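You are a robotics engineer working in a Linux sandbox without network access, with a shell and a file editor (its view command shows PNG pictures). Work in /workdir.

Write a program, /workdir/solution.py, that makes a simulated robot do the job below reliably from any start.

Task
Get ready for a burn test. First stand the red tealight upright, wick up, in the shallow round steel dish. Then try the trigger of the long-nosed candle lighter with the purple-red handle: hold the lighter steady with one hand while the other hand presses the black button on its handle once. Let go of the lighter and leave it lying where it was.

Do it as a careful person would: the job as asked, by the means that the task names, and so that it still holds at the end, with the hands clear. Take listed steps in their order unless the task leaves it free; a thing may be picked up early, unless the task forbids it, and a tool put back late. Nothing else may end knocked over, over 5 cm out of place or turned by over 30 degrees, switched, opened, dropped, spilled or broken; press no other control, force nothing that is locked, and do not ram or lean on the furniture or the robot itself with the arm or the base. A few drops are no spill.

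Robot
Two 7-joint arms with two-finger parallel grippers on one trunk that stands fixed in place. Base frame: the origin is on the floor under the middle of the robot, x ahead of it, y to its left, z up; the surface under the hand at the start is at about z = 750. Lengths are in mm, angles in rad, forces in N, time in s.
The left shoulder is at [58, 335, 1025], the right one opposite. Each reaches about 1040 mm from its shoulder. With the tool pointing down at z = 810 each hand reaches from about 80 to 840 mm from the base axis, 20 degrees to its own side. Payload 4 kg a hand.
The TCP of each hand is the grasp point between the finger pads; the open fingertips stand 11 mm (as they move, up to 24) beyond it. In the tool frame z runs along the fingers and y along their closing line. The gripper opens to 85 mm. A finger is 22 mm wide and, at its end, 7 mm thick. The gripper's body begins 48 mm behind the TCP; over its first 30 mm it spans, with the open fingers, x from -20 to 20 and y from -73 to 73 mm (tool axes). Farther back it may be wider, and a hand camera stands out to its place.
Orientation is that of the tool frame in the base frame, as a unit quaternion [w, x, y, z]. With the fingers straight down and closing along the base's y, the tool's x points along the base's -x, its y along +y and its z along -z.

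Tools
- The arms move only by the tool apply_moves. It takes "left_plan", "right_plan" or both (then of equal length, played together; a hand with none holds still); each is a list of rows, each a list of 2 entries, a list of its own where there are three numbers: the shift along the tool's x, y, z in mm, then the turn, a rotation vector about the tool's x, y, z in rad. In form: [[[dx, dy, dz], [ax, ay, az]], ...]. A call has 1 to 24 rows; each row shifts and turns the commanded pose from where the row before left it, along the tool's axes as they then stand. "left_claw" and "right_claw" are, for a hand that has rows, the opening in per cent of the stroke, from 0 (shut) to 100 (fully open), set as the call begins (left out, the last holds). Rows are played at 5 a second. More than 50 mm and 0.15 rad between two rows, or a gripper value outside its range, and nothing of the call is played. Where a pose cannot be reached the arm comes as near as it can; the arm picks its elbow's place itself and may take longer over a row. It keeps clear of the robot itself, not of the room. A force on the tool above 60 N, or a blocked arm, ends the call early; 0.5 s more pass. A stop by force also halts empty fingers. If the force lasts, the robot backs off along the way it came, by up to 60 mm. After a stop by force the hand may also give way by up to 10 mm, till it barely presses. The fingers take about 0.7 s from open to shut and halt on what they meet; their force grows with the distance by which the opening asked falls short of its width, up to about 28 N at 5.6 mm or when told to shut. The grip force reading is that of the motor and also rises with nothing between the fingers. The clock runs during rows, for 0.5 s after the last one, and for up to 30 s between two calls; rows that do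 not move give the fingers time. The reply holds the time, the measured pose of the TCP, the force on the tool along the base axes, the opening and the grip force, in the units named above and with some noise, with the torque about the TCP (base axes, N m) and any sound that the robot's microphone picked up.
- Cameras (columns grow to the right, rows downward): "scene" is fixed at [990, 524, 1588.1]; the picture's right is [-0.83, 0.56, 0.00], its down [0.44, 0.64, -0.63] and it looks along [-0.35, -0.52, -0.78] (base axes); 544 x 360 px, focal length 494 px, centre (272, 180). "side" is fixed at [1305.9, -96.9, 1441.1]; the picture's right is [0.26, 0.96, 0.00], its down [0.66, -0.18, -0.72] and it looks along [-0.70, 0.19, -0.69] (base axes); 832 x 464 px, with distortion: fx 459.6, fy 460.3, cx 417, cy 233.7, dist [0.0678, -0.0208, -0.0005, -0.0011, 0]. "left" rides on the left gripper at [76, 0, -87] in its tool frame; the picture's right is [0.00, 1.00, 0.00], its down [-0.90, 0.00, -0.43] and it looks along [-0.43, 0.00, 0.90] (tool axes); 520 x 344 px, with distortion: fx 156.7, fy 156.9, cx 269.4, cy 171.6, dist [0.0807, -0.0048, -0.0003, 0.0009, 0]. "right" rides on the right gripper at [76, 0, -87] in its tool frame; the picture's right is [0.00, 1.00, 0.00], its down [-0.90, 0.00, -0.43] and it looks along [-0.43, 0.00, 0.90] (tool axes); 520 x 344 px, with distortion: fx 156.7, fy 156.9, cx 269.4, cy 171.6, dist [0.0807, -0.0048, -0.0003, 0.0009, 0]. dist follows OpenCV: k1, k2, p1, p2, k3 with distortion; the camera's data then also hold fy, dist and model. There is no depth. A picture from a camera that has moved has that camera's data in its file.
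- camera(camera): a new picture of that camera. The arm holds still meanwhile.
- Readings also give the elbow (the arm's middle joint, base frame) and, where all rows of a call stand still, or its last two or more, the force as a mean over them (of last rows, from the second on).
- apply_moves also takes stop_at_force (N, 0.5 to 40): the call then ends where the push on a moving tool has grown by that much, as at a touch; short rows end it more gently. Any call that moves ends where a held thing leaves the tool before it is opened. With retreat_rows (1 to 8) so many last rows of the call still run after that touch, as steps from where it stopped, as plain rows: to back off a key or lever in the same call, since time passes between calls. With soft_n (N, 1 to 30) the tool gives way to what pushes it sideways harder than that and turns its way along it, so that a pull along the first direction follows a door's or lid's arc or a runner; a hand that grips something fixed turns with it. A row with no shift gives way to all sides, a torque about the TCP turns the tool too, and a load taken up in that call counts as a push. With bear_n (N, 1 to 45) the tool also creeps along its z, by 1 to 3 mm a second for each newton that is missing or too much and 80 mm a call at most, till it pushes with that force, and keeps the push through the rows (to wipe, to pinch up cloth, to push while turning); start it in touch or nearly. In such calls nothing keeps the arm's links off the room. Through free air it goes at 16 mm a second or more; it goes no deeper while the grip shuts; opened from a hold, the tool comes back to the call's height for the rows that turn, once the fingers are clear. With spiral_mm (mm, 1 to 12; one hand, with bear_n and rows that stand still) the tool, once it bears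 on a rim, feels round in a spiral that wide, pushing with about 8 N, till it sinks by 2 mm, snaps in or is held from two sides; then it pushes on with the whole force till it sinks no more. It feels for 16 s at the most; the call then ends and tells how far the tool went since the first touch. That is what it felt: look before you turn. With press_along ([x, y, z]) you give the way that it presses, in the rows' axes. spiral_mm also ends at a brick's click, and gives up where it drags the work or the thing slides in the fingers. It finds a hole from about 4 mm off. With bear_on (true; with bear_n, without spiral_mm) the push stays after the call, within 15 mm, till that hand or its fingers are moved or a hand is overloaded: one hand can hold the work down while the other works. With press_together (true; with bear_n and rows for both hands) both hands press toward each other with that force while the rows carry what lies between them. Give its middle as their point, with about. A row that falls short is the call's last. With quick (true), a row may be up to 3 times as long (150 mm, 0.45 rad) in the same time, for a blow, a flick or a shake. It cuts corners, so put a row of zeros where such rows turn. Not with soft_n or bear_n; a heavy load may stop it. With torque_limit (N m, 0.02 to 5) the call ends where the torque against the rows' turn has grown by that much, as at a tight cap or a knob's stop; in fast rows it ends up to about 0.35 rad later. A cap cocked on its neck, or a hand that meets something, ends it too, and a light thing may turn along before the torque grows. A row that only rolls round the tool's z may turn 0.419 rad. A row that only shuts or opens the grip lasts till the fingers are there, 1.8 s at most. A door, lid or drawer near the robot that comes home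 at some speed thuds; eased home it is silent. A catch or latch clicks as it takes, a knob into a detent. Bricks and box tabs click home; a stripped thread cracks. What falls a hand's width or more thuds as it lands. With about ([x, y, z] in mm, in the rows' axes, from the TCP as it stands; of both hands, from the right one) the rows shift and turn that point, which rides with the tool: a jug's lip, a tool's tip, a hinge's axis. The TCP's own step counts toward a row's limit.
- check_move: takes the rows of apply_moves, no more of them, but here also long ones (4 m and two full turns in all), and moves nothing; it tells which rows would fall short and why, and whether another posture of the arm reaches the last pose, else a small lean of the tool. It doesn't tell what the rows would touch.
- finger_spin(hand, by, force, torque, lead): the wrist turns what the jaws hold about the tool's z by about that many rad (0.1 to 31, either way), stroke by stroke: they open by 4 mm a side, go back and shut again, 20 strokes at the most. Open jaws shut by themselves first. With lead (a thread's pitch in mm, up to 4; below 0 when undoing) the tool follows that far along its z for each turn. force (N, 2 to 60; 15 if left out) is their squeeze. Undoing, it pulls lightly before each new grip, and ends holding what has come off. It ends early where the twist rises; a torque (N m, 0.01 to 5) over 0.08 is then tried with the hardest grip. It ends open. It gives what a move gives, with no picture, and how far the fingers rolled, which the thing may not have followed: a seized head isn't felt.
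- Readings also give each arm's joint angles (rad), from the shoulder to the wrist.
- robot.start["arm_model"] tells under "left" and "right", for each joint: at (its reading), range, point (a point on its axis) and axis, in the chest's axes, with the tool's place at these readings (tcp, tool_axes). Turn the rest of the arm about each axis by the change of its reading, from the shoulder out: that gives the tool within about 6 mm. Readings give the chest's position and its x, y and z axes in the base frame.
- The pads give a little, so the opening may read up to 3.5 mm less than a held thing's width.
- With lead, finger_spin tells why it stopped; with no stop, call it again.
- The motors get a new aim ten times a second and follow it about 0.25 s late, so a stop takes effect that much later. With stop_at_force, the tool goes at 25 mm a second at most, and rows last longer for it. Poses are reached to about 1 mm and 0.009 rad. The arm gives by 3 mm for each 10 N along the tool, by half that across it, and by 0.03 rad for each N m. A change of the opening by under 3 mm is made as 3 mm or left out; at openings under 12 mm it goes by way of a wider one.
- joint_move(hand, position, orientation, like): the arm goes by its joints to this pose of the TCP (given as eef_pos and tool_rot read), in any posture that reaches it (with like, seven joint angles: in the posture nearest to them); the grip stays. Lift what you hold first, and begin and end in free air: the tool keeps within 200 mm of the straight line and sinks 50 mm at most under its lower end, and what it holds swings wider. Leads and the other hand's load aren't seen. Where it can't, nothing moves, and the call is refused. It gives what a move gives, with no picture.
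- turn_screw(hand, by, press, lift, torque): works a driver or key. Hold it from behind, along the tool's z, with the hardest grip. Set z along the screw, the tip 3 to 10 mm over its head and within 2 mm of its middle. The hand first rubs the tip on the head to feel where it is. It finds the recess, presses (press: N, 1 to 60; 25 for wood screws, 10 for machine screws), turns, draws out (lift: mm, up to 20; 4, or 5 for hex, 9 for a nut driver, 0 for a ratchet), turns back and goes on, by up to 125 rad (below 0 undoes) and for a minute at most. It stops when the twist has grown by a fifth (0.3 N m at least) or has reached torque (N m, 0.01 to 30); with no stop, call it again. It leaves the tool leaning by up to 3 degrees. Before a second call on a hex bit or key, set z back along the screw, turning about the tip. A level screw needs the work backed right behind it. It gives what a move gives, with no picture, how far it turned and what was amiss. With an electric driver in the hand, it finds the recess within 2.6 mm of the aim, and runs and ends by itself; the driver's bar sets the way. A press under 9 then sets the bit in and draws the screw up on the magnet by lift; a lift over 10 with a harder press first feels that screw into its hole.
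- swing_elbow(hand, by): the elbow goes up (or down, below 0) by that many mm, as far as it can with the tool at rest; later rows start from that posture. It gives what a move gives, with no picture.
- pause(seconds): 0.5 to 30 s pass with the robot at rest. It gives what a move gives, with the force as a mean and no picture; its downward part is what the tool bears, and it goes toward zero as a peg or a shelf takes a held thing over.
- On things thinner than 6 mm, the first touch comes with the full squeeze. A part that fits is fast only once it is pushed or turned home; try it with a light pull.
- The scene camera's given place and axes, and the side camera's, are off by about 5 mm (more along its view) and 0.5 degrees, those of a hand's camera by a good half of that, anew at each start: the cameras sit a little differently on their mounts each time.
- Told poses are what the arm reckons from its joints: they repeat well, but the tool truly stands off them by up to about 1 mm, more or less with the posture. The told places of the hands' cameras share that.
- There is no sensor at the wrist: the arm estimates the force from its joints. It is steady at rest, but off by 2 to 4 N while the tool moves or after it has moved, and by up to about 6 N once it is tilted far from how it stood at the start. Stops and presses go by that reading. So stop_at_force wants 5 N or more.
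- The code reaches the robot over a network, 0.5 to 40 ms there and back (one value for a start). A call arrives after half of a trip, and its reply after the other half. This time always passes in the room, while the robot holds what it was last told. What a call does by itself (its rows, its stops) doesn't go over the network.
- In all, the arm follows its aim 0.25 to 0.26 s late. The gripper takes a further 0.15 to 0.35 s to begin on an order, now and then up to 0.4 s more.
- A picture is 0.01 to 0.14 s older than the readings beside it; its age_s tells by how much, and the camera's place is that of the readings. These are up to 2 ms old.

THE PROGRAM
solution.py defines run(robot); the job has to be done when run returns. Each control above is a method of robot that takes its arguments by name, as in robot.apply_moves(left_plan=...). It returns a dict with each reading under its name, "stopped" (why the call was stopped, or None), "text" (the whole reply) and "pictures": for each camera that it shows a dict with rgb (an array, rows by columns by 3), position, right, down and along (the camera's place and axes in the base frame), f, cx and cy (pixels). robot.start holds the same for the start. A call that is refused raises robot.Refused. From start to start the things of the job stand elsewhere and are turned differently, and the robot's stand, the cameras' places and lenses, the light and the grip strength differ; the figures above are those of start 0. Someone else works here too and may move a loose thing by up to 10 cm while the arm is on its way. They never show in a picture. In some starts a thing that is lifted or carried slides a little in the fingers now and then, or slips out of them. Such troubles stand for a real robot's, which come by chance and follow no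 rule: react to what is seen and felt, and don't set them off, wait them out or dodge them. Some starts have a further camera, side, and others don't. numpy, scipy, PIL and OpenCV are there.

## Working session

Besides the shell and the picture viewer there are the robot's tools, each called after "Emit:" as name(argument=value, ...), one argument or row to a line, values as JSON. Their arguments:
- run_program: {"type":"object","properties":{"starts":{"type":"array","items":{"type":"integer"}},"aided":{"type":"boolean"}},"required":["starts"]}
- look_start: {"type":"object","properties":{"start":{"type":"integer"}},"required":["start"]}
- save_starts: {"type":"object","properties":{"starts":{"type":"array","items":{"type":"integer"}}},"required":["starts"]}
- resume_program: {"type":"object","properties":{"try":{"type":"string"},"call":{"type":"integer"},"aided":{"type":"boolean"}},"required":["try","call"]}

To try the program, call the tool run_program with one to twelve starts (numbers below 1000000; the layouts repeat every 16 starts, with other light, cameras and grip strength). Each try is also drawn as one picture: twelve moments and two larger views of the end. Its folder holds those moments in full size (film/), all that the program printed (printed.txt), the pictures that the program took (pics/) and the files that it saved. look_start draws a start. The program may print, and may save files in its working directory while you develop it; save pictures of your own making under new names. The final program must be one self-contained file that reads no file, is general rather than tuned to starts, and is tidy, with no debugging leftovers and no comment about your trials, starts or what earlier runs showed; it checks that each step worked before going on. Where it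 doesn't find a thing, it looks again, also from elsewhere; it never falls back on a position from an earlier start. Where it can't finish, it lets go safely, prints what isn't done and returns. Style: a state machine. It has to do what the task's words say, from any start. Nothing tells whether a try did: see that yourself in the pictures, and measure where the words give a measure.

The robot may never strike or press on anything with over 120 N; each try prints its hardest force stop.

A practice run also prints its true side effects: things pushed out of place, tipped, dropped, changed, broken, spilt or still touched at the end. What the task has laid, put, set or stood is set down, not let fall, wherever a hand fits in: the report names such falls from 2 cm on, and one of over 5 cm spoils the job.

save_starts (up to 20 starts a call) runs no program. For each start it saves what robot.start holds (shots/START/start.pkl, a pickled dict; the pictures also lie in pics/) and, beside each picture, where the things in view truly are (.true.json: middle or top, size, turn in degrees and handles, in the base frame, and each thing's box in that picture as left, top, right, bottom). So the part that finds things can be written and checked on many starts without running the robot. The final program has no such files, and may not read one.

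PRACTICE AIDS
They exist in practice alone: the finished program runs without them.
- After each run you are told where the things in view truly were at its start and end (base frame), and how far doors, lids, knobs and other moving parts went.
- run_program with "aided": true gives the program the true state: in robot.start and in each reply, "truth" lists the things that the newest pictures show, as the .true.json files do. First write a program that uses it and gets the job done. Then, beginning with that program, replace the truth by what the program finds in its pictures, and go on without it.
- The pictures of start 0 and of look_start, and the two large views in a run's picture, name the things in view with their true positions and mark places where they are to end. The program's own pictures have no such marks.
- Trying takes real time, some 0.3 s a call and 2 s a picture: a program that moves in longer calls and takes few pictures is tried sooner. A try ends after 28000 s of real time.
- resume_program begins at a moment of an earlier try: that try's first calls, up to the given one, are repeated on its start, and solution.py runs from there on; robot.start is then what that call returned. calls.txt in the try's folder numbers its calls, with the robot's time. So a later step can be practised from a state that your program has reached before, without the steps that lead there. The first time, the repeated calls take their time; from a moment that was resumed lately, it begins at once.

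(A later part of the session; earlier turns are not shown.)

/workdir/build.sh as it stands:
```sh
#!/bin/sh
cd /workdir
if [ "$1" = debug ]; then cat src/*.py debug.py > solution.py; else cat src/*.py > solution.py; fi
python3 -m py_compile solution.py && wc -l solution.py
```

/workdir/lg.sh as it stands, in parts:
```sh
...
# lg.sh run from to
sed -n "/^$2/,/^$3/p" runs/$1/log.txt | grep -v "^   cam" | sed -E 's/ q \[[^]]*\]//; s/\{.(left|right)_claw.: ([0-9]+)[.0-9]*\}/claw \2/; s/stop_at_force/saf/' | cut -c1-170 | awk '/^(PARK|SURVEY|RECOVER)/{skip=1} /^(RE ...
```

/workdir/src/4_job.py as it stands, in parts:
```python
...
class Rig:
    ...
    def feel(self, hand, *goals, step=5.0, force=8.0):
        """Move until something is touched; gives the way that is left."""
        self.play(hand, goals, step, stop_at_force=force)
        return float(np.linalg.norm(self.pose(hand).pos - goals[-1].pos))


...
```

Emit:
run_program(
  starts=[2000,2001,2002,2003],
  aided=false,
)

```text
start 2000: the program ran to its end; ended at 138 s after 79 calls; force stops 0; side effects: none; picture: runs/025_start2000/film.png
truly, at the start (base frame, mm): tealight middle [642.0, 292.0, 757.0], turned 74.0 degrees; burn dish top [918.0, -72.0, 754.0], turned -161.0 degrees; candle lighter middle [573.0, 142.0, 763.0], turned 92.0 degrees; lighter button middle [574.0, 125.0, 779.0], slid to -0.0 (shut 0.0, open 3.0); spent tealight cup middle [780.0, 204.0, 757.0], turned -90.0 degrees; open box left side flap middle [837.0, 347.0, 755.0], turned to 7.0 degrees (shut 90.0, open 0.0)
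truly, at the end (base frame, mm): tealight middle [918.0, -70.0, 761.0], turned 83.0 degrees; burn dish top [918.0, -71.0, 754.0], turned -161.0 degrees; candle lighter middle [574.0, 141.0, 763.0], turned 91.0 degrees; lighter button middle [574.0, 125.0, 779.0], slid to -0.0 (shut 0.0, open 3.0); spent tealight cup middle [780.0, 204.0, 757.0], turned -90.0 degrees; open box left side flap middle [837.0, 347.0, 755.0], turned to 7.0 degrees (shut 90.0, open 0.0); third blank locking flap middle [855.0, -345.0, 755.0], turned to -0.0 degrees (shut 90.0, open 0.0); bottom blank locking flap middle [851.0, -345.0, 751.0], turned to -0.0 degrees (shut 90.0, open 0.0); second blank locking flap middle [853.0, -341.0, 753.0], turned to -0.0 degrees (shut 90.0, open 0.0); top blank locking flap middle [857.0, -343.0, 757.0], turned to -0.0 degrees (shut 90.0, open 0.0); open box left corner flap middle [868.0, 231.0, 786.0], turned to 2.0 degrees (shut 90.0, open 0.0); bottom blank rim fold middle [887.0, -344.0, 751.0], turned to -0.0 degrees (shut 90.0, open 0.0); top blank rim fold middle [893.0, -343.0, 757.0], turned to -0.0 degrees (shut 90.0, open 0.0)
truly, parts that move: lighter button slides from 0 (shut) to 3 (open) mm: -0 at the start, -0 to 3 on the way, -0 at the end; open box left side flap turns from 90 (shut) to 0 (open) degrees: 7 at the start, 7 to 7 on the way, 7 at the end; open box left corner flap turns from 90 (shut) to 0 (open) degrees: 2 at the start, 2 to 2 on the way, 2 at the end; third blank locking flap turns from 90 (shut) to 0 (open) degrees: -0 at the start, -0 to -0 on the way, -0 at the end; bottom blank locking flap turns from 90 (shut) to 0 (open) degrees: -0 at the start, -0 to -0 on the way, -0 at the end; second blank locking flap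 turns from 90 (shut) to 0 (open) degrees: -0 at the start, -0 to -0 on the way, -0 at the end; top blank locking flap turns from 90 (shut) to 0 (open) degrees: -0 at the start, -0 to -0 on the way, -0 at the end; bottom blank rim fold turns from 90 (shut) to 0 (open) degrees: -0 at the start, -0 to -0 on the way, -0 at the end
GRIP_TEALIGHT: the tealight is not where it was seen
Done.

start 2001: the program ran to its end; ended at 138 s after 75 calls; force stops 0; side effects: none; picture: runs/025_start2001/film.png
truly, at the start (base frame, mm): tealight middle [907.0, 73.0, 757.0], turned 83.0 degrees; burn dish top [895.0, -170.0, 754.0], turned -171.0 degrees; candle lighter middle [689.0, -290.0, 763.0], turned 104.0 degrees; lighter button middle [693.0, -306.0, 779.0], slid to -0.0 (shut 0.0, open 3.0)
truly, at the end (base frame, mm): tealight middle [895.0, -169.0, 761.0], turned 55.0 degrees; burn dish top [895.0, -170.0, 754.0], turned -171.0 degrees; candle lighter middle [693.0, -294.0, 763.0], turned 102.0 degrees; lighter button middle [697.0, -310.0, 779.0], slid to -0.0 (shut 0.0, open 3.0)
truly, parts that move: lighter button slides from 0 (shut) to 3 (open) mm: -0 at the start, -0 to 2 on the way, -0 at the end; second blank locking flap turns from 90 (shut) to 0 (open) degrees: -0 at the start, -0 to -0 on the way, -0 at the end; top blank locking flap turns from 90 (shut) to 0 (open) degrees: -0 at the start, -0 to -0 on the way, -0 at the end; third blank locking flap turns from 90 (shut) to 0 (open) degrees: -0 at the start, -0 to -0 on the way, -0 at the end; bottom blank locking flap turns from 90 (shut) to 0 (open) degrees: -0 at the start, -0 to -0 on the way, -0 at the end; top blank rim fold turns from 90 (shut) to 0 (open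) degrees: -0 at the start, -0 to -0 on the way, -0 at the end; bottom blank left front corner flap turns from 90 (shut) to 0 (open) degrees: 0 at the start, 0 to 0 on the way, 0 at the end; third blank left front corner flap turns from 90 (shut) to 0 (open) degrees: 0 at the start, 0 to 0 on the way, 0 at the end
Done.

start 2002: the program ran to its end; ended at 64 s after 66 calls; force stops 0; side effects: none; picture: runs/025_start2002/film.png
truly, at the start (base frame, mm): tealight middle [647.0, 206.0, 757.0], turned 167.0 degrees; burn dish top [689.0, -185.0, 754.0], turned 90.0 degrees; candle lighter middle [615.0, 71.0, 763.0], turned 7.0 degrees; lighter button middle [598.0, 69.0, 779.0], slid to -0.0 (shut 0.0, open 3.0); steel test dish middle [689.0, -185.0, 757.0], turned 90.0 degrees; spent tealight cup middle [780.0, 90.0, 757.0], turned -90.0 degrees; open box left side flap middle [837.0, 297.0, 755.0], turned to 7.0 degrees (shut 90.0, open 0.0); open box left corner flap middle [868.0, 181.0, 786.0], turned to 2.0 degrees (shut 90.0, open 0.0)
truly, at the end (base frame, mm): tealight middle [689.0, -185.0, 761.0], turned 123.0 degrees; burn dish top [689.0, -185.0, 754.0], turned 90.0 degrees; candle lighter middle [615.0, 71.0, 763.0], turned 7.0 degrees; lighter button middle [598.0, 69.0, 779.0], slid to -0.0 (shut 0.0, open 3.0); steel test dish middle [689.0, -185.0, 757.0], turned 90.0 degrees; open box left side flap middle [837.0, 297.0, 755.0], turned to 7.0 degrees (shut 90.0, open 0.0); second blank locking flap middle [853.0, -391.0, 753.0], turned to -0.0 degrees (shut 90.0, open 0.0); third blank locking flap middle [855.0, -395.0, 755.0], turned to -0.0 degrees (shut 90.0, open 0.0); top blank locking flap middle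 [857.0, -393.0, 757.0], turned to -0.0 degrees (shut 90.0, open 0.0); bottom blank locking flap middle [851.0, -395.0, 751.0], turned to -0.0 degrees (shut 90.0, open 0.0); top blank rim fold middle [893.0, -393.0, 757.0], turned to -0.0 degrees (shut 90.0, open 0.0); open box left corner flap middle [868.0, 181.0, 786.0], turned to 2.0 degrees (shut 90.0, open 0.0); spent tealight cup middle [780.0, 90.0, 757.0], turned -90.0 degrees
truly, parts that move: lighter button slides from 0 (shut) to 3 (open) mm: -0 at the start, -0 to -0 on the way, -0 at the end; open box left side flap turns from 90 (shut) to 0 (open) degrees: 7 at the start, 7 to 7 on the way, 7 at the end; open box left corner flap turns from 90 (shut) to 0 (open) degrees: 2 at the start, 2 to 2 on the way, 2 at the end; second blank locking flap turns from 90 (shut) to 0 (open) degrees: -0 at the start, -0 to -0 on the way, -0 at the end; bottom blank locking flap turns from 90 (shut) to 0 (open) degrees: -0 at the start, -0 to -0 on the way, -0 at the end; top blank locking flap turns from 90 (shut) to 0 (open) degrees: -0 at the start, -0 to -0 on the way, -0 at the end; third blank locking flap turns from 90 (shut) to 0 (open) degrees: -0 at the start, -0 to -0 on the way, -0 at the end; top blank rim fold turns from 90 (shut) to 0 (open) degrees: -0 at the start, -0 to -0 on the way, -0 at the end
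REACH_LIGHTER: two hands cannot get at the lighter
REACH_LIGHTER: two hands cannot get at the lighter
REACH_LIGHTER: two hands cannot get at the lighter
REACH_LIGHTER: two hands cannot get at the lighter
REACH_LIGHTER: two hands cannot get at the lighter
REACH_LIGHTER: two hands cannot get at the lighter
REACH_LIGHTER: two hands cannot get at the lighter
REACH_LIGHTER: two hands cannot get at the lighter
REACH_LIGHTER: two hands cannot get at the lighter
REACH_LIGHTER: two hands cannot get at the lighter
Not done: the lighter's button has not clicked

start 2003: the program ran to its end; ended at 126 s after 69 calls; force stops 0; side effects: none; picture: runs/025_start2003/film.png
truly, at the start (base frame, mm): tealight middle [683.0, 66.0, 757.0], turned 134.0 degrees; burn dish top [981.0, -138.0, 754.0], turned 55.0 degrees; candle lighter middle [737.0, 151.0, 763.0], turned -19.0 degrees; lighter button middle [721.0, 157.0, 779.0], slid to -0.0 (shut 0.0, open 3.0)
truly, at the end (base frame, mm): tealight middle [980.0, -136.0, 761.0], turned 140.0 degrees; burn dish top [980.0, -136.0, 754.0], turned 56.0 degrees; candle lighter middle [737.0, 152.0, 763.0], turned -18.0 degrees; lighter button middle [721.0, 157.0, 779.0], slid to -0.0 (shut 0.0, open 3.0)
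truly, parts that move: lighter button slides from 0 (shut) to 3 (open) mm: -0 at the start, -0 to 3 on the way, -0 at the end; second blank locking flap turns from 90 (shut) to 0 (open) degrees: -0 at the start, -0 to -0 on the way, -0 at the end; bottom blank locking flap turns from 90 (shut) to 0 (open) degrees: -0 at the start, -0 to -0 on the way, -0 at the end; third blank locking flap turns from 90 (shut) to 0 (open) degrees: -0 at the start, -0 to -0 on the way, -0 at the end; top blank locking flap turns from 90 (shut) to 0 (open) degrees: -0 at the start, -0 to -0 on the way, -0 at the end; bottom blank left front corner flap turns from 90 (shut) to 0 (open) degrees: 0 at the start, 0 to 0 on the way, 0 at the end; second blank left front corner flap turns from 90 (shut) to 0 (open) degrees: 0 at the start, 0 to 0 on the way, 0 at the end; third blank left front corner flap turns from 90 (shut) to 0 (open) degrees: 0 at the start, 0 to 0 on the way, 0 at the end
Done.
```

View /workdir/runs/025_start2002/film.png

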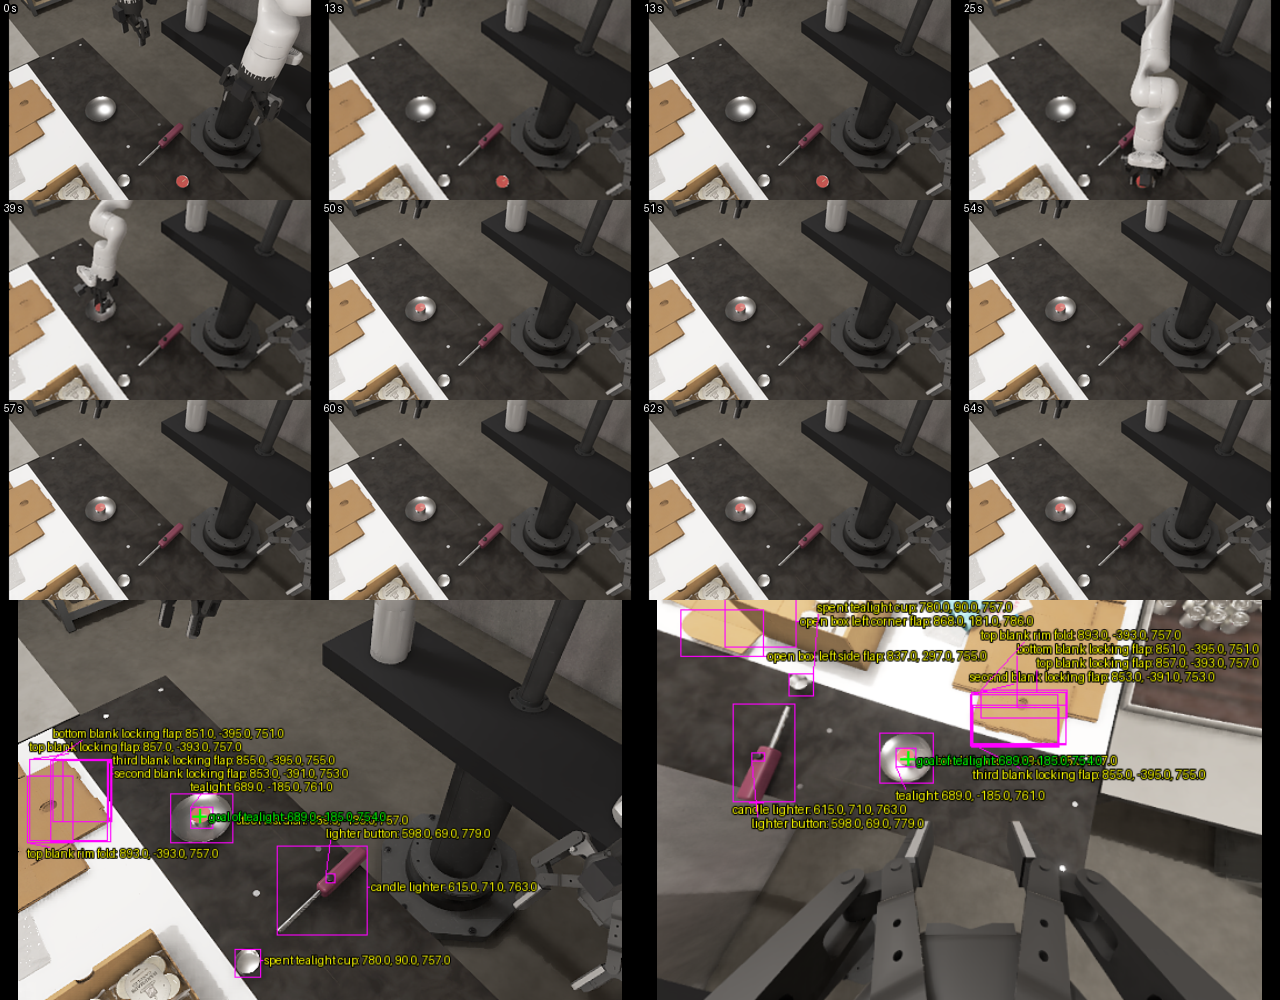

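View /workdir/runs/025_start2001/film.png

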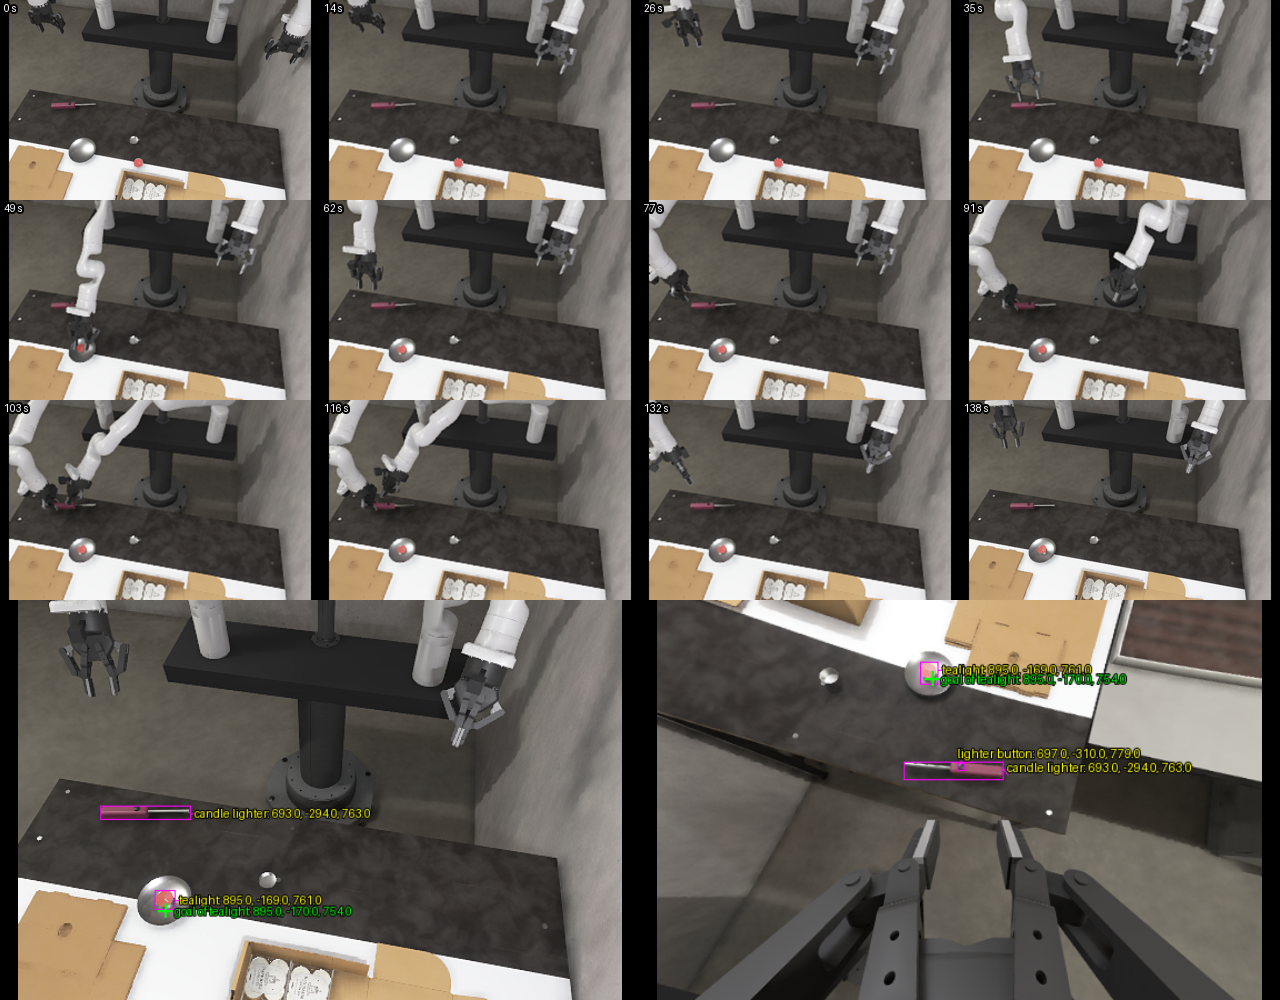

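```bash
cd /workdir && ./build.sh debug; cat pm.py | head -40; ls t_*.py
```

```text
1284 solution.py
import sys,numpy as np,cv2
from PIL import Image
d=sys.argv[1];ims=[]
import glob
for n in sys.argv[2:]:
    f=glob.glob(f'runs/{d}/pics/{n}*.png')[0];im=np.array(Image.open(f).convert('RGB'))
    im=cv2.resize(im,(780,516),interpolation=cv2.INTER_CUBIC);cv2.putText(im,f.split('/')[-1],(5,20),0,0.7,(255,255,0),2);ims.append(im)
if len(ims)%2: ims.append(ims[0]*0)
Image.fromarray(np.vstack([np.hstack(ims[k:k+2]) for k in range(0,len(ims),2)])).save('v/a.png')
t_13.py
t_cal.py
t_feas.py
t_hand.py
t_hold.py
t_hue.py
t_map.py
t_plan.py
t_rel.py
t_see.py
t_show.py
t_stat.py
t_surv.py
t_wall.py
t_way.py
t_way2.py
t_why.py
```

Emit:
run_program(
  starts=[2001,2002],
  aided=true,
)

```text
start 2001: the program ran to its end; ended at 137 s after 74 calls; force stops 0; side effects: none; picture: runs/026_start2001/film.png
truly, at the start (base frame, mm): tealight middle [907.0, 73.0, 757.0], turned 83.0 degrees; burn dish top [895.0, -170.0, 754.0], turned -171.0 degrees; candle lighter middle [689.0, -290.0, 763.0], turned 104.0 degrees; lighter button middle [693.0, -306.0, 779.0], slid to -0.0 (shut 0.0, open 3.0)
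truly, at the end (base frame, mm): tealight middle [896.0, -169.0, 761.0], turned 54.0 degrees; burn dish top [895.0, -170.0, 754.0], turned -171.0 degrees; candle lighter middle [693.0, -293.0, 763.0], turned 102.0 degrees; lighter button middle [697.0, -309.0, 779.0], slid to -0.0 (shut 0.0, open 3.0)
truly, parts that move: lighter button slides from 0 (shut) to 3 (open) mm: -0 at the start, -0 to 1.9 on the way, -0 at the end; second blank locking flap turns from 90 (shut) to 0 (open) degrees: -0 at the start, -0 to -0 on the way, -0 at the end; top blank locking flap turns from 90 (shut) to 0 (open) degrees: -0 at the start, -0 to -0 on the way, -0 at the end; third blank locking flap turns from 90 (shut) to 0 (open) degrees: -0 at the start, -0 to -0 on the way, -0 at the end; bottom blank locking flap turns from 90 (shut) to 0 (open) degrees: -0 at the start, -0 to -0 on the way, -0 at the end; top blank rim fold turns from 90 (shut) to 0 (open) degrees: -0 at the start, -0 to -0 on the way, -0 at the end; bottom blank left front corner flap turns from 90 (shut) to 0 (open) degrees: 0 at the start, 0 to 0 on the way, 0 at the end; third blank left front corner flap turns from 90 (shut) to 0 (open) degrees: 0 at the start, 0 to 0 on the way, 0 at the end
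Done.

start 2002: the program ran to its end; ended at 122 s after 68 calls; force stops 0; side effects: lighter was pushed out of place; picture: runs/026_start2002/film.png
truly, at the start (base frame, mm): tealight middle [647.0, 206.0, 757.0], turned 167.0 degrees; burn dish top [689.0, -185.0, 754.0], turned 90.0 degrees; candle lighter middle [615.0, 71.0, 763.0], turned 7.0 degrees; lighter button middle [598.0, 69.0, 779.0], slid to -0.0 (shut 0.0, open 3.0); steel test dish middle [689.0, -185.0, 757.0], turned 90.0 degrees; spent tealight cup middle [780.0, 90.0, 757.0], turned -90.0 degrees; open box left side flap middle [837.0, 297.0, 755.0], turned to 7.0 degrees (shut 90.0, open 0.0); open box left corner flap middle [868.0, 181.0, 786.0], turned to 2.0 degrees (shut 90.0, open 0.0)
truly, at the end (base frame, mm): tealight middle [689.0, -185.0, 761.0], turned 123.0 degrees; burn dish top [689.0, -185.0, 754.0], turned 90.0 degrees; candle lighter middle [608.0, 49.0, 763.0], turned -37.0 degrees; lighter button middle [594.0, 59.0, 779.0], slid to -0.0 (shut 0.0, open 3.0); steel test dish middle [689.0, -185.0, 757.0], turned 90.0 degrees; open box left side flap middle [837.0, 297.0, 755.0], turned to 7.0 degrees (shut 90.0, open 0.0); second blank locking flap middle [853.0, -391.0, 753.0], turned to -0.0 degrees (shut 90.0, open 0.0); third blank locking flap middle [855.0, -395.0, 755.0], turned to -0.0 degrees (shut 90.0, open 0.0); top blank locking flap middle [857.0, -393.0, 757.0], turned to -0.0 degrees (shut 90.0, open 0.0); bottom blank locking flap middle [851.0, -395.0, 751.0], turned to -0.0 degrees (shut 90.0, open 0.0); top blank rim fold middle [893.0, -393.0, 757.0], turned to -0.0 degrees (shut 90.0, open 0.0); open box left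 corner flap middle [868.0, 181.0, 786.0], turned to 2.0 degrees (shut 90.0, open 0.0); spent tealight cup middle [780.0, 90.0, 757.0], turned -90.0 degrees
truly, parts that move: lighter button slides from 0 (shut) to 3 (open) mm: -0 at the start, -0 to 3 on the way, -0 at the end; open box left side flap turns from 90 (shut) to 0 (open) degrees: 7 at the start, 7 to 7 on the way, 7 at the end; open box left corner flap turns from 90 (shut) to 0 (open) degrees: 2 at the start, 2 to 2 on the way, 2 at the end; second blank locking flap turns from 90 (shut) to 0 (open) degrees: -0 at the start, -0 to -0 on the way, -0 at the end; bottom blank locking flap turns from 90 (shut) to 0 (open) degrees: -0 at the start, -0 to -0 on the way, -0 at the end; top blank locking flap turns from 90 (shut) to 0 (open) degrees: -0 at the start, -0 to -0 on the way, -0 at the end; third blank locking flap turns from 90 (shut) to 0 (open) degrees: -0 at the start, -0 to -0 on the way, -0 at the end; top blank rim fold turns from 90 (shut) to 0 (open) degrees: -0 at the start, -0 to -0 on the way, -0 at the end
Done.
```

```bash
cd /workdir && for d in 026_start2001 026_start2002; do grep -v "^   cam" runs/$d/log.txt | sed -E 's/ q \[[^]]*\]//; s/\{.(left|right)_claw.: ([0-9]+)[.0-9]*\}/claw \2/; s/stop_at_force/saf/' | cut -c1-210 | awk '/^(REACH_LIGHTER)/{p=1} p'; echo; done
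```

```text
REACH_LIGHTER
   mv 67.6 r 1 claw 56 [560.4, -370.2, 1020.4] F [-0.67, 0.58, -0.34] op 48.0   
   mv 71.2 r J [635.4, -349.2, 994.2] dq 0.03 op 48.0  
   mv 74.1 r J [685.1, -354.6, 938.3] dq 0.02 op 48.0  
   mv 77.0 r J [712.0, -380.3, 868.1] dq 0.01 op 48.0  
  => GRIP_LIGHTER 1.5s  T[4.7  4.63] D[4. 3.] L[ 1.08 -0.73] -0.7 ('right', array([  0.  ,   0.12,   3.14, -68.  ]))  None
GRIP_LIGHTER
   mv 81.9 r 21 {'saf': 8.0} [710.4, -374.4, 778.6] F [0.35, 0.03, -0.32] op 48.0   
   mv 83.2 r 3 {'saf': 8.0} [710.5, -373.4, 779.0] F [-0.25, -0.34, -0.17] op 48.0   
   mv 85.0 r 1 claw 24 [710.5, -373.5, 778.9] F [-0.33, -0.34, -0.14] op 24.0   
  => REACH_BUTTON 0.1s  T[4.7  4.63] D[4. 3.] L[ 0.07 -0.41] 0.1   
REACH_BUTTON
   mv 87.0 l 1 claw 0 [559.9, 370.2, 1020.1] F [-0.3, 1.35, 0.9] op 0.0   
   mv 90.4 l J [710.5, 113.5, 969.6] dq 0.01 op 0.0  
   mv 93.0 l J [660.0, -272.2, 880.6] dq 0.02 op 0.0  
  => PRESS_BUTTON 1.1s  T[4.7  4.63] D[4. 3.] L[0.19 0.39] 0.1 ('right', array([  0.  ,   0.12,   3.14, -68.  ])) ('left', array([-0.79,  0.75,  0.  ,  0.  ])) 
PRESS_BUTTON
   mv 97.4 l 19 {'saf': 8.0} [688.7, -298.8, 812.7] F [-0.16, 0.45, 0.91] op 0.0   
   mv 98.5 l 3 {} [688.7, -299.9, 812.4] F [0.04, 1.21, 0.45] op 0.0   
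   mv 99.7 l 3 {} [688.7, -299.9, 809.4] F [0.53, 0.64, 1.84] op 0.0   
   mv 100.8 l 3 {} [688.9, -299.7, 806.5] F [0.32, 0.32, 1.68] op 0.0   
   mv 101.9 l 3 {} [689.2, -300.1, 806.4] F [-0.11, 1.25, 4.12] op 0.0   
   mv 103.0 l 3 {} [689.4, -300.3, 806.4] F [-0.94, 2.97, 6.88] op 0.0   
   mv 104.2 l 3 {} [689.7, -300.7, 806.3] F [-1.82, 3.92, 9.38] op 0.0   
   mv 105.3 l 3 {} [689.7, -300.8, 805.9] F [-2.62, 4.31, 11.59] op 0.0   ('btn', 0.3)
   mv 106.4 l 3 {} [689.9, -301.2, 805.4] F [-3.6, 5.19, 13.56] op 0.0   ('btn', 0.6)
   mv 107.6 l 3 {} [690.3, -301.7, 805.0] F [-4.61, 6.2, 15.68] op 0.0   ('btn', 0.9)
   mv 108.7 l 3 {} [690.3, -301.7, 804.8] F [-4.34, 6.52, 17.99] op 0.0   ('btn', 1.2)
   mv 109.8 l 3 {} [690.5, -302.1, 804.3] F [-5.65, 7.93, 20.48] op 0.0   ('btn', 1.6)
   mv 111.0 l 3 {} [690.8, -302.2, 804.0] F [-5.67, 7.32, 22.18] op 0.0  click ('btn', 1.9)
   mv 112.8 l 4 {} [692.1, -304.0, 806.1] F [-9.94, 11.0, 31.16] op 0.0 stopped in row 4 (left hand): the arm was blocked; the commanded pose is now the measured one  
   mv 114.9 l 8 {} [691.9, -304.1, 856.7] F [0.24, 0.11, -0.54] op 0.0   
   mv 116.8 l 7 {} [659.7, -270.5, 881.5] F [0.15, 0.01, -1.16] op 0.0   
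   mv 120.2 l J [709.7, 115.1, 969.7] dq 0.02 op 0.0  
   mv 122.8 l J [559.6, 370.0, 1020.5] dq 0.04 op 0.0  
  => RELEASE_LIGHTER 0.7s  T[4.7  4.63] D[4. 3.] L[-2.81  3.39] 1.1   
RELEASE_LIGHTER
   mv 123.9 r 1 claw 47 [711.9, -376.6, 778.1] F [-0.17, 0.49, 0.52] op 40.0   
   mv 126.5 r 10 {} [713.6, -383.5, 868.6] F [0.12, 0.05, -0.81] op 40.0   
  => PARK 0.0s  T[4.7  4.63] D[4. 3.] L[-2.81  3.39] 1.1   
PARK
   mv 130.7 r J [685.9, -359.6, 938.3] dq 0.01 op 40.0  
   mv 133.6 r J [635.4, -351.9, 994.4] dq 0.01 op 40.0  
   mv 136.6 r J [560.5, -370.2, 1020.0] dq 0.01 op 40.0  
  => SURVEY 1.3s  T[4.7  4.63] D[4. 3.] L[-2.81  3.39] 1.1   
SURVEY
  => DONE 0.6s  T[4.93 4.84] D[4. 3.] L[ 1.8  -0.01] 0.0   

REACH_LIGHTER
   mv 51.8 r 1 claw 56 [559.8, -369.8, 1019.9] F [0.29, 0.63, 0.39] op 47.9   
   mv 55.5 r J [561.0, -217.6, 952.6] dq 0.01 op 47.9  
   mv 58.5 r J [541.8, -111.0, 888.4] dq 0.01 op 47.9  
   mv 61.6 r J [532.3, -7.5, 849.3] dq 0.04 op 47.9  
   mv 64.6 r J [494.2, 131.5, 848.3] dq 0.06 op 47.9  
  => GRIP_LIGHTER 2.1s  T[3.02 3.35] D[0. 0.] L[0.65 0.54] -0.8 ('right', array([  0.  ,   0.84,   0.  , -68.  ]))  None
GRIP_LIGHTER
   mv 69.3 r 20 {'saf': 8.0} [532.6, 106.4, 777.2] F [-0.83, 0.79, -0.08] op 47.9   
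   mv 70.5 r 3 {'saf': 8.0} [532.6, 105.3, 778.7] F [-0.98, 1.29, -0.58] op 47.9   
   mv 71.8 r 1 claw 24 [532.6, 105.2, 778.7] F [-1.08, 1.24, -0.59] op 24.1   
  => REACH_BUTTON 0.1s  T[3.02 3.35] D[0. 0.] L[0.26 0.17] -0.6   
REACH_BUTTON
   mv 73.9 l 1 claw 0 [559.7, 369.9, 1019.8] F [-1.69, -1.32, -0.25] op 0.0   
   mv 77.1 l J [600.9, 193.7, 966.2] dq 0.03 op 0.0  
   mv 79.7 l J [594.9, 59.3, 895.4] dq 0.01 op 0.0  
  => PRESS_BUTTON 1.2s  T[3.02 3.35] D[0. 0.] L[0.1  0.75] -0.6 ('right', array([  0.  ,   0.84,   0.  , -68.  ])) ('left', array([-2.92,  0.  ,  0.  ,  0.  ])) 
PRESS_BUTTON
   mv 84.2 l 20 {'saf': 8.0} [595.0, 59.6, 811.9] F [0.41, 0.44, 2.05] op 0.0   
   mv 85.4 l 3 {} [594.9, 59.7, 811.9] F [0.83, -0.61, 1.2] op 0.0   
   mv 86.5 l 3 {} [595.1, 59.2, 808.0] F [0.22, -0.84, 1.35] op 0.0   
   mv 87.6 l 3 {} [595.1, 59.2, 806.1] F [-0.48, -0.08, 2.64] op 0.0   
   mv 88.7 l 3 {} [595.3, 59.1, 805.9] F [-2.16, 0.88, 8.27] op 0.0   
   mv 89.8 l 3 {} [595.6, 59.1, 805.6] F [-2.68, 1.09, 11.0] op 0.0   ('btn', 0.3)
   mv 90.9 l 3 {} [595.5, 59.2, 805.0] F [-3.69, 1.33, 13.78] op 0.0   ('btn', 0.9)
   mv 92.0 l 3 {} [595.6, 59.0, 804.2] F [-4.85, 2.28, 17.38] op 0.0   ('btn', 1.4)
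   mv 93.1 l 3 {} [596.0, 58.8, 803.6] F [-6.07, 3.19, 21.62] op 0.0  click ('btn', 2.1)
   mv 94.4 l 4 {} [596.1, 58.5, 802.5] F [-11.3, 5.9, 38.08] op 0.0   ('btn', 3.0)
   mv 96.3 l 7 {} [595.9, 59.6, 821.4] F [-0.65, -0.74, -1.15] op 0.0   
   mv 98.6 l 9 {} [595.1, 59.1, 895.9] F [-0.17, 0.37, -1.82] op 0.0   
   mv 101.8 l J [599.7, 193.0, 966.3] dq 0.01 op 0.0  
   mv 104.3 l J [559.4, 370.4, 1020.3] dq 0.02 op 0.0  
  => RELEASE_LIGHTER 0.7s  T[3.02 3.35] D[0. 0.] L[0.1  0.75] 0.4   
RELEASE_LIGHTER
   mv 105.6 r 1 claw 47 [532.2, 105.5, 778.8] F [-1.0, 0.41, -0.03] op 40.0   
   mv 108.1 r 10 {} [496.3, 131.8, 848.5] F [1.32, -0.24, -0.1] op 40.3   
  => PARK 0.0s  T[3.02 3.35] D[0. 0.] L[1.1  0.75] 0.4   
PARK
   mv 112.7 r J [537.2, -7.8, 848.6] dq 0.03 op 40.0  
   mv 115.7 r J [548.0, -112.6, 887.7] dq 0.01 op 40.3  
   mv 118.7 r J [566.3, -220.0, 953.6] dq 0.03 op 40.3  
   mv 121.8 r J [560.1, -370.0, 1019.8] dq 0.05 op 40.0  
  => SURVEY 1.5s  T[3.02 3.35] D[0. 0.] L[1.1  0.75] 0.4   
SURVEY
  => DONE 0.6s  T[2.86 3.04] D[0. 0.] L[-1.2  -0.77] 0.6   
```

View /workdir/runs/026_start2002/film.png

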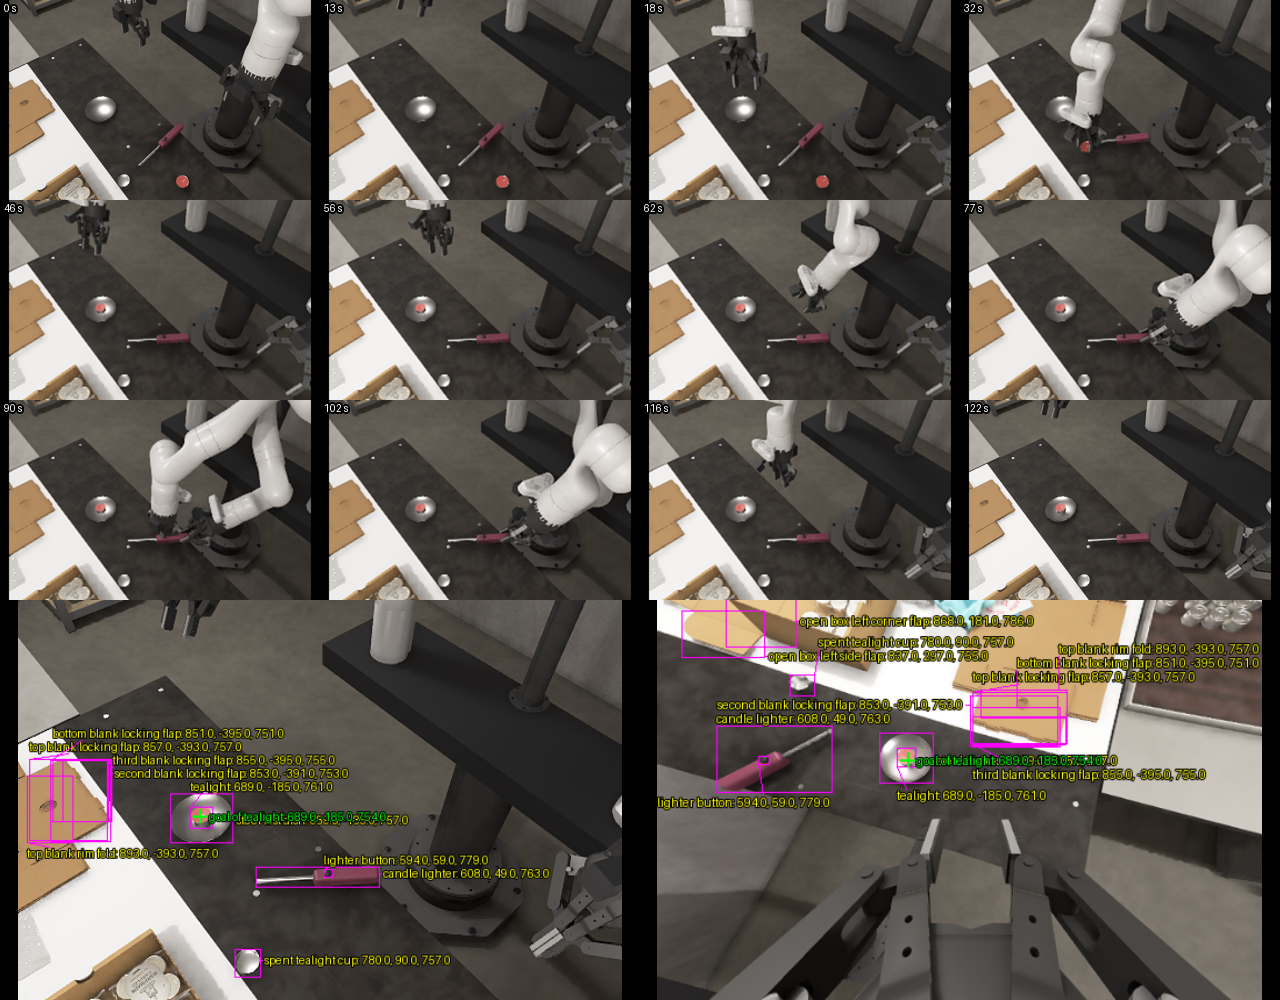

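```bash
cd /workdir && grep -v "^   cam" runs/026_start2002/log.txt | sed -E 's/\{.(left|right)_claw.: ([0-9]+)[.0-9]*\}/claw \2/; s/stop_at_force/saf/' | cut -c1-230 | awk '/^(SURVEY)/{p=1} /^CHECK/{exit} p'; cat t_way2.py; python3 - <<'EOF'
from PIL import Image
import glob,numpy as np,cv2
a=[np.array(Image.open(f).convert('RGB')) for f in (glob.glob('/workdir/runs/026_start2002/film/03*')[0],glob.glob('/workdir/runs/025_start2002/film/03*')[0])]
print(a[0].shape)
Image.fromarray(np.hstack([cv2.resize(x,None,fx=1.3,fy=1.3,interpolation=cv2.INTER_CUBIC) for x in a])).save('/workdir/v/a.png')
EOF
```

```text
SURVEY
  => REACH_TEALIGHT 0.6s  T[-2.06 -0.42] D[0. 0.] L[-1.76 -0.46] -0.4   
REACH_TEALIGHT
   mv 15.2 r 1 claw 68 [560.1, -369.7, 1019.9] F [0.0, 1.53, 0.52] op 58.3 q [-0.48  0.18 -0.22  1.97 -0.64  0.52  1.07]   
   mv 18.2 r J [678.8, -99.7, 974.5] dq 0.01 op 58.3 q [ 0.11  0.64 -0.2   1.32 -0.23  0.8   0.5 ]  
   mv 20.7 r J [629.9, 192.6, 864.9] dq 0.02 op 58.3 q [ 0.69  1.1  -0.18  0.67  0.18  1.09 -0.07]  
  => GRIP_TEALIGHT 1.3s  T[0.92 0.37] D[0. 0.] L[-1.76 -0.46] -0.4 ('right', array([0.74, 0.3 , 0.  , 0.  ]))  
GRIP_TEALIGHT
   mv 25.5 r 21 {'saf': 8.0} [645.3, 205.1, 777.8] F [0.03, 0.4, 0.87] op 58.3 q [ 0.7   1.25 -0.17  0.59  0.18  1.   -0.06]   
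   mv 26.7 r 3 {'saf': 8.0} [646.3, 204.2, 777.9] F [-0.11, 0.84, 0.7] op 58.3 q [ 0.7   1.25 -0.17  0.59  0.18  1.   -0.05]   
   mv 27.8 r 1 claw 40 [646.2, 204.2, 777.9] F [-0.1, 0.82, 0.7] op 36.7 q [ 0.7   1.25 -0.17  0.59  0.18  1.   -0.05]   
  => CARRY_TEALIGHT 0.1s  T[-0.67  1.11] D[0. 0.] L[-1.76 -0.46] -0.4   
CARRY_TEALIGHT
   mv 31.7 r 15 {} [710.7, 9.6, 801.9] F [0.6, -0.1, 0.2] op 36.4 q [ 0.46  1.04 -0.08  1.    0.14  0.81 -0.21]   
   mv 35.2 r 15 {} [687.9, -185.2, 801.6] F [0.37, 0.45, 1.26] op 36.4 q [ 0.27  0.85  0.01  1.42  0.13  0.58 -0.37]   
  => STAND_TEALIGHT 0.5s  T[-42.67 391.11] D[0. 0.] L[1.24 9.54] 42.6 ('right', array([-0.02,  0.3 ,  0.  ,  0.  ]))  
STAND_TEALIGHT
   mv 36.6 r 4 {} [686.8, -185.2, 792.3] F [0.11, -0.71, 0.58] op 36.4 q [ 0.27  0.86  0.02  1.44  0.12  0.55 -0.38]   
   mv 38.3 r 10 {'saf': 6} [686.9, -184.7, 790.2] F [-0.6, -0.6, 1.2] op 36.4 q [ 0.28  0.87  0.02  1.44  0.13  0.54 -0.38] stopped in row 6 (right hand): the force on the tool changed by as much as was asked; the commanded pose n
   mv 39.6 r 1 claw 63 [686.9, -184.7, 790.1] F [-0.26, -0.34, 0.58] op 54.0 q [ 0.28  0.87  0.03  1.43  0.13  0.56 -0.38]   
   mv 42.1 r 10 {} [669.0, -184.5, 877.8] F [-0.12, 0.23, -0.4] op 54.0 q [ 0.29  0.71  0.02  1.44  0.12  0.71 -0.37]   
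  => CHECK_TEALIGHT 0.1s  T[0. 0.] D[0. 0.] L[1.24 9.54] 42.6   
exec(open('t_see.py').read().split("if __name__")[0]+open('src/3_plan.py').read()+open('src/4_job.py').read())
np.set_printoptions(precision=2,suppress=True,linewidth=150)
class Fake:
    Refused=KeyError
def job(i):
    s=pickle.load(open(f'shots/{i}/start.pkl','rb'));T=truth(i);f=Fake();f.start=s;j=Job(f)
    j.views=[View(s['pictures'][c],0,bodies(s,j.rig.arms)) for c in s['pictures']]
    j.tealight=np.r_[T['tealight']['centre'][:2],750];j.dish=np.array(T['burn dish']['top']);j.lighter=Lighter(np.r_[T['lighter button']['centre'][:2],750],np.radians(T['candle lighter']['yaw']))
    return j
IM=[]
for i in map(int,sys.argv[1:]):
    j=job(i);P=j.planner('tealight');g=P.tealight_grip(j.tealight,j.dish)
    o=f'{i:2d} '+' '.join(str(j.way_to(h,PARKS[h]) is not None)[0] for h in HANDS)
    if g:
        j.held=38.0;P=j.planner('tealight');d=P.set_down(g,j.dish);put=d.on_tealight(j.dish);t=time.time();w=P.tealight_way(g.hand,g.on_tealight(j.tealight).withdrawn(25),put.withdrawn(21),put.local(j.dish));t=time.time()-t;F=np.array([p.place(put.local(j.dish)) for p in w]);im=cv2.cvtColor(np.uint8(P.relief.height*3),cv2.COLOR_GRAY2RGB);im=cv2.resize(im,None,fx=2,fy=2,interpolation=0);[cv2.circle(im,(int((f[1]+560)/2.5),int((f[0]-440)/2.5)),2,(255,int(max(0,255-10*(f[2]-775))),0),-1) for f in F];IM.append(im[20:250,60:380])
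        o+=' %s lean %.1f az %.2f>%.2f way %d top %.0f %.1fs'%(g.hand[0],g.lean,g.azimuth,d.azimuth,len(w),F[:,2].max()-750,t)
    print(o);continue
    j.tealight=j.dish;P=j.planner('lighter');t=time.time();h=P.lighter_hold(j.lighter,1.5)
    if not h:
        e=P.easier_place(j.lighter)
        if e: g=P.lighter_grip(j.lighter,e);o+='| shift %s %.0f by %s %s lift %.0f'%(e.foot[:2],np.degrees(e.yaw),g.hand,np.array(g[1:]),P.lighter_lift(j.lighter,e));h=P.lighter_hold(e,1.5)
    if h: o+='| hold %s %s'%(h.hand,np.array(h[1:]))
    print(o,'%.1fs'%(time.time()-t),flush=True)

from PIL import Image
Image.fromarray(np.vstack([np.hstack(IM[k:k+4]) for k in range(0,16,4)])).save('v/a.png')
(400, 640, 3)
```

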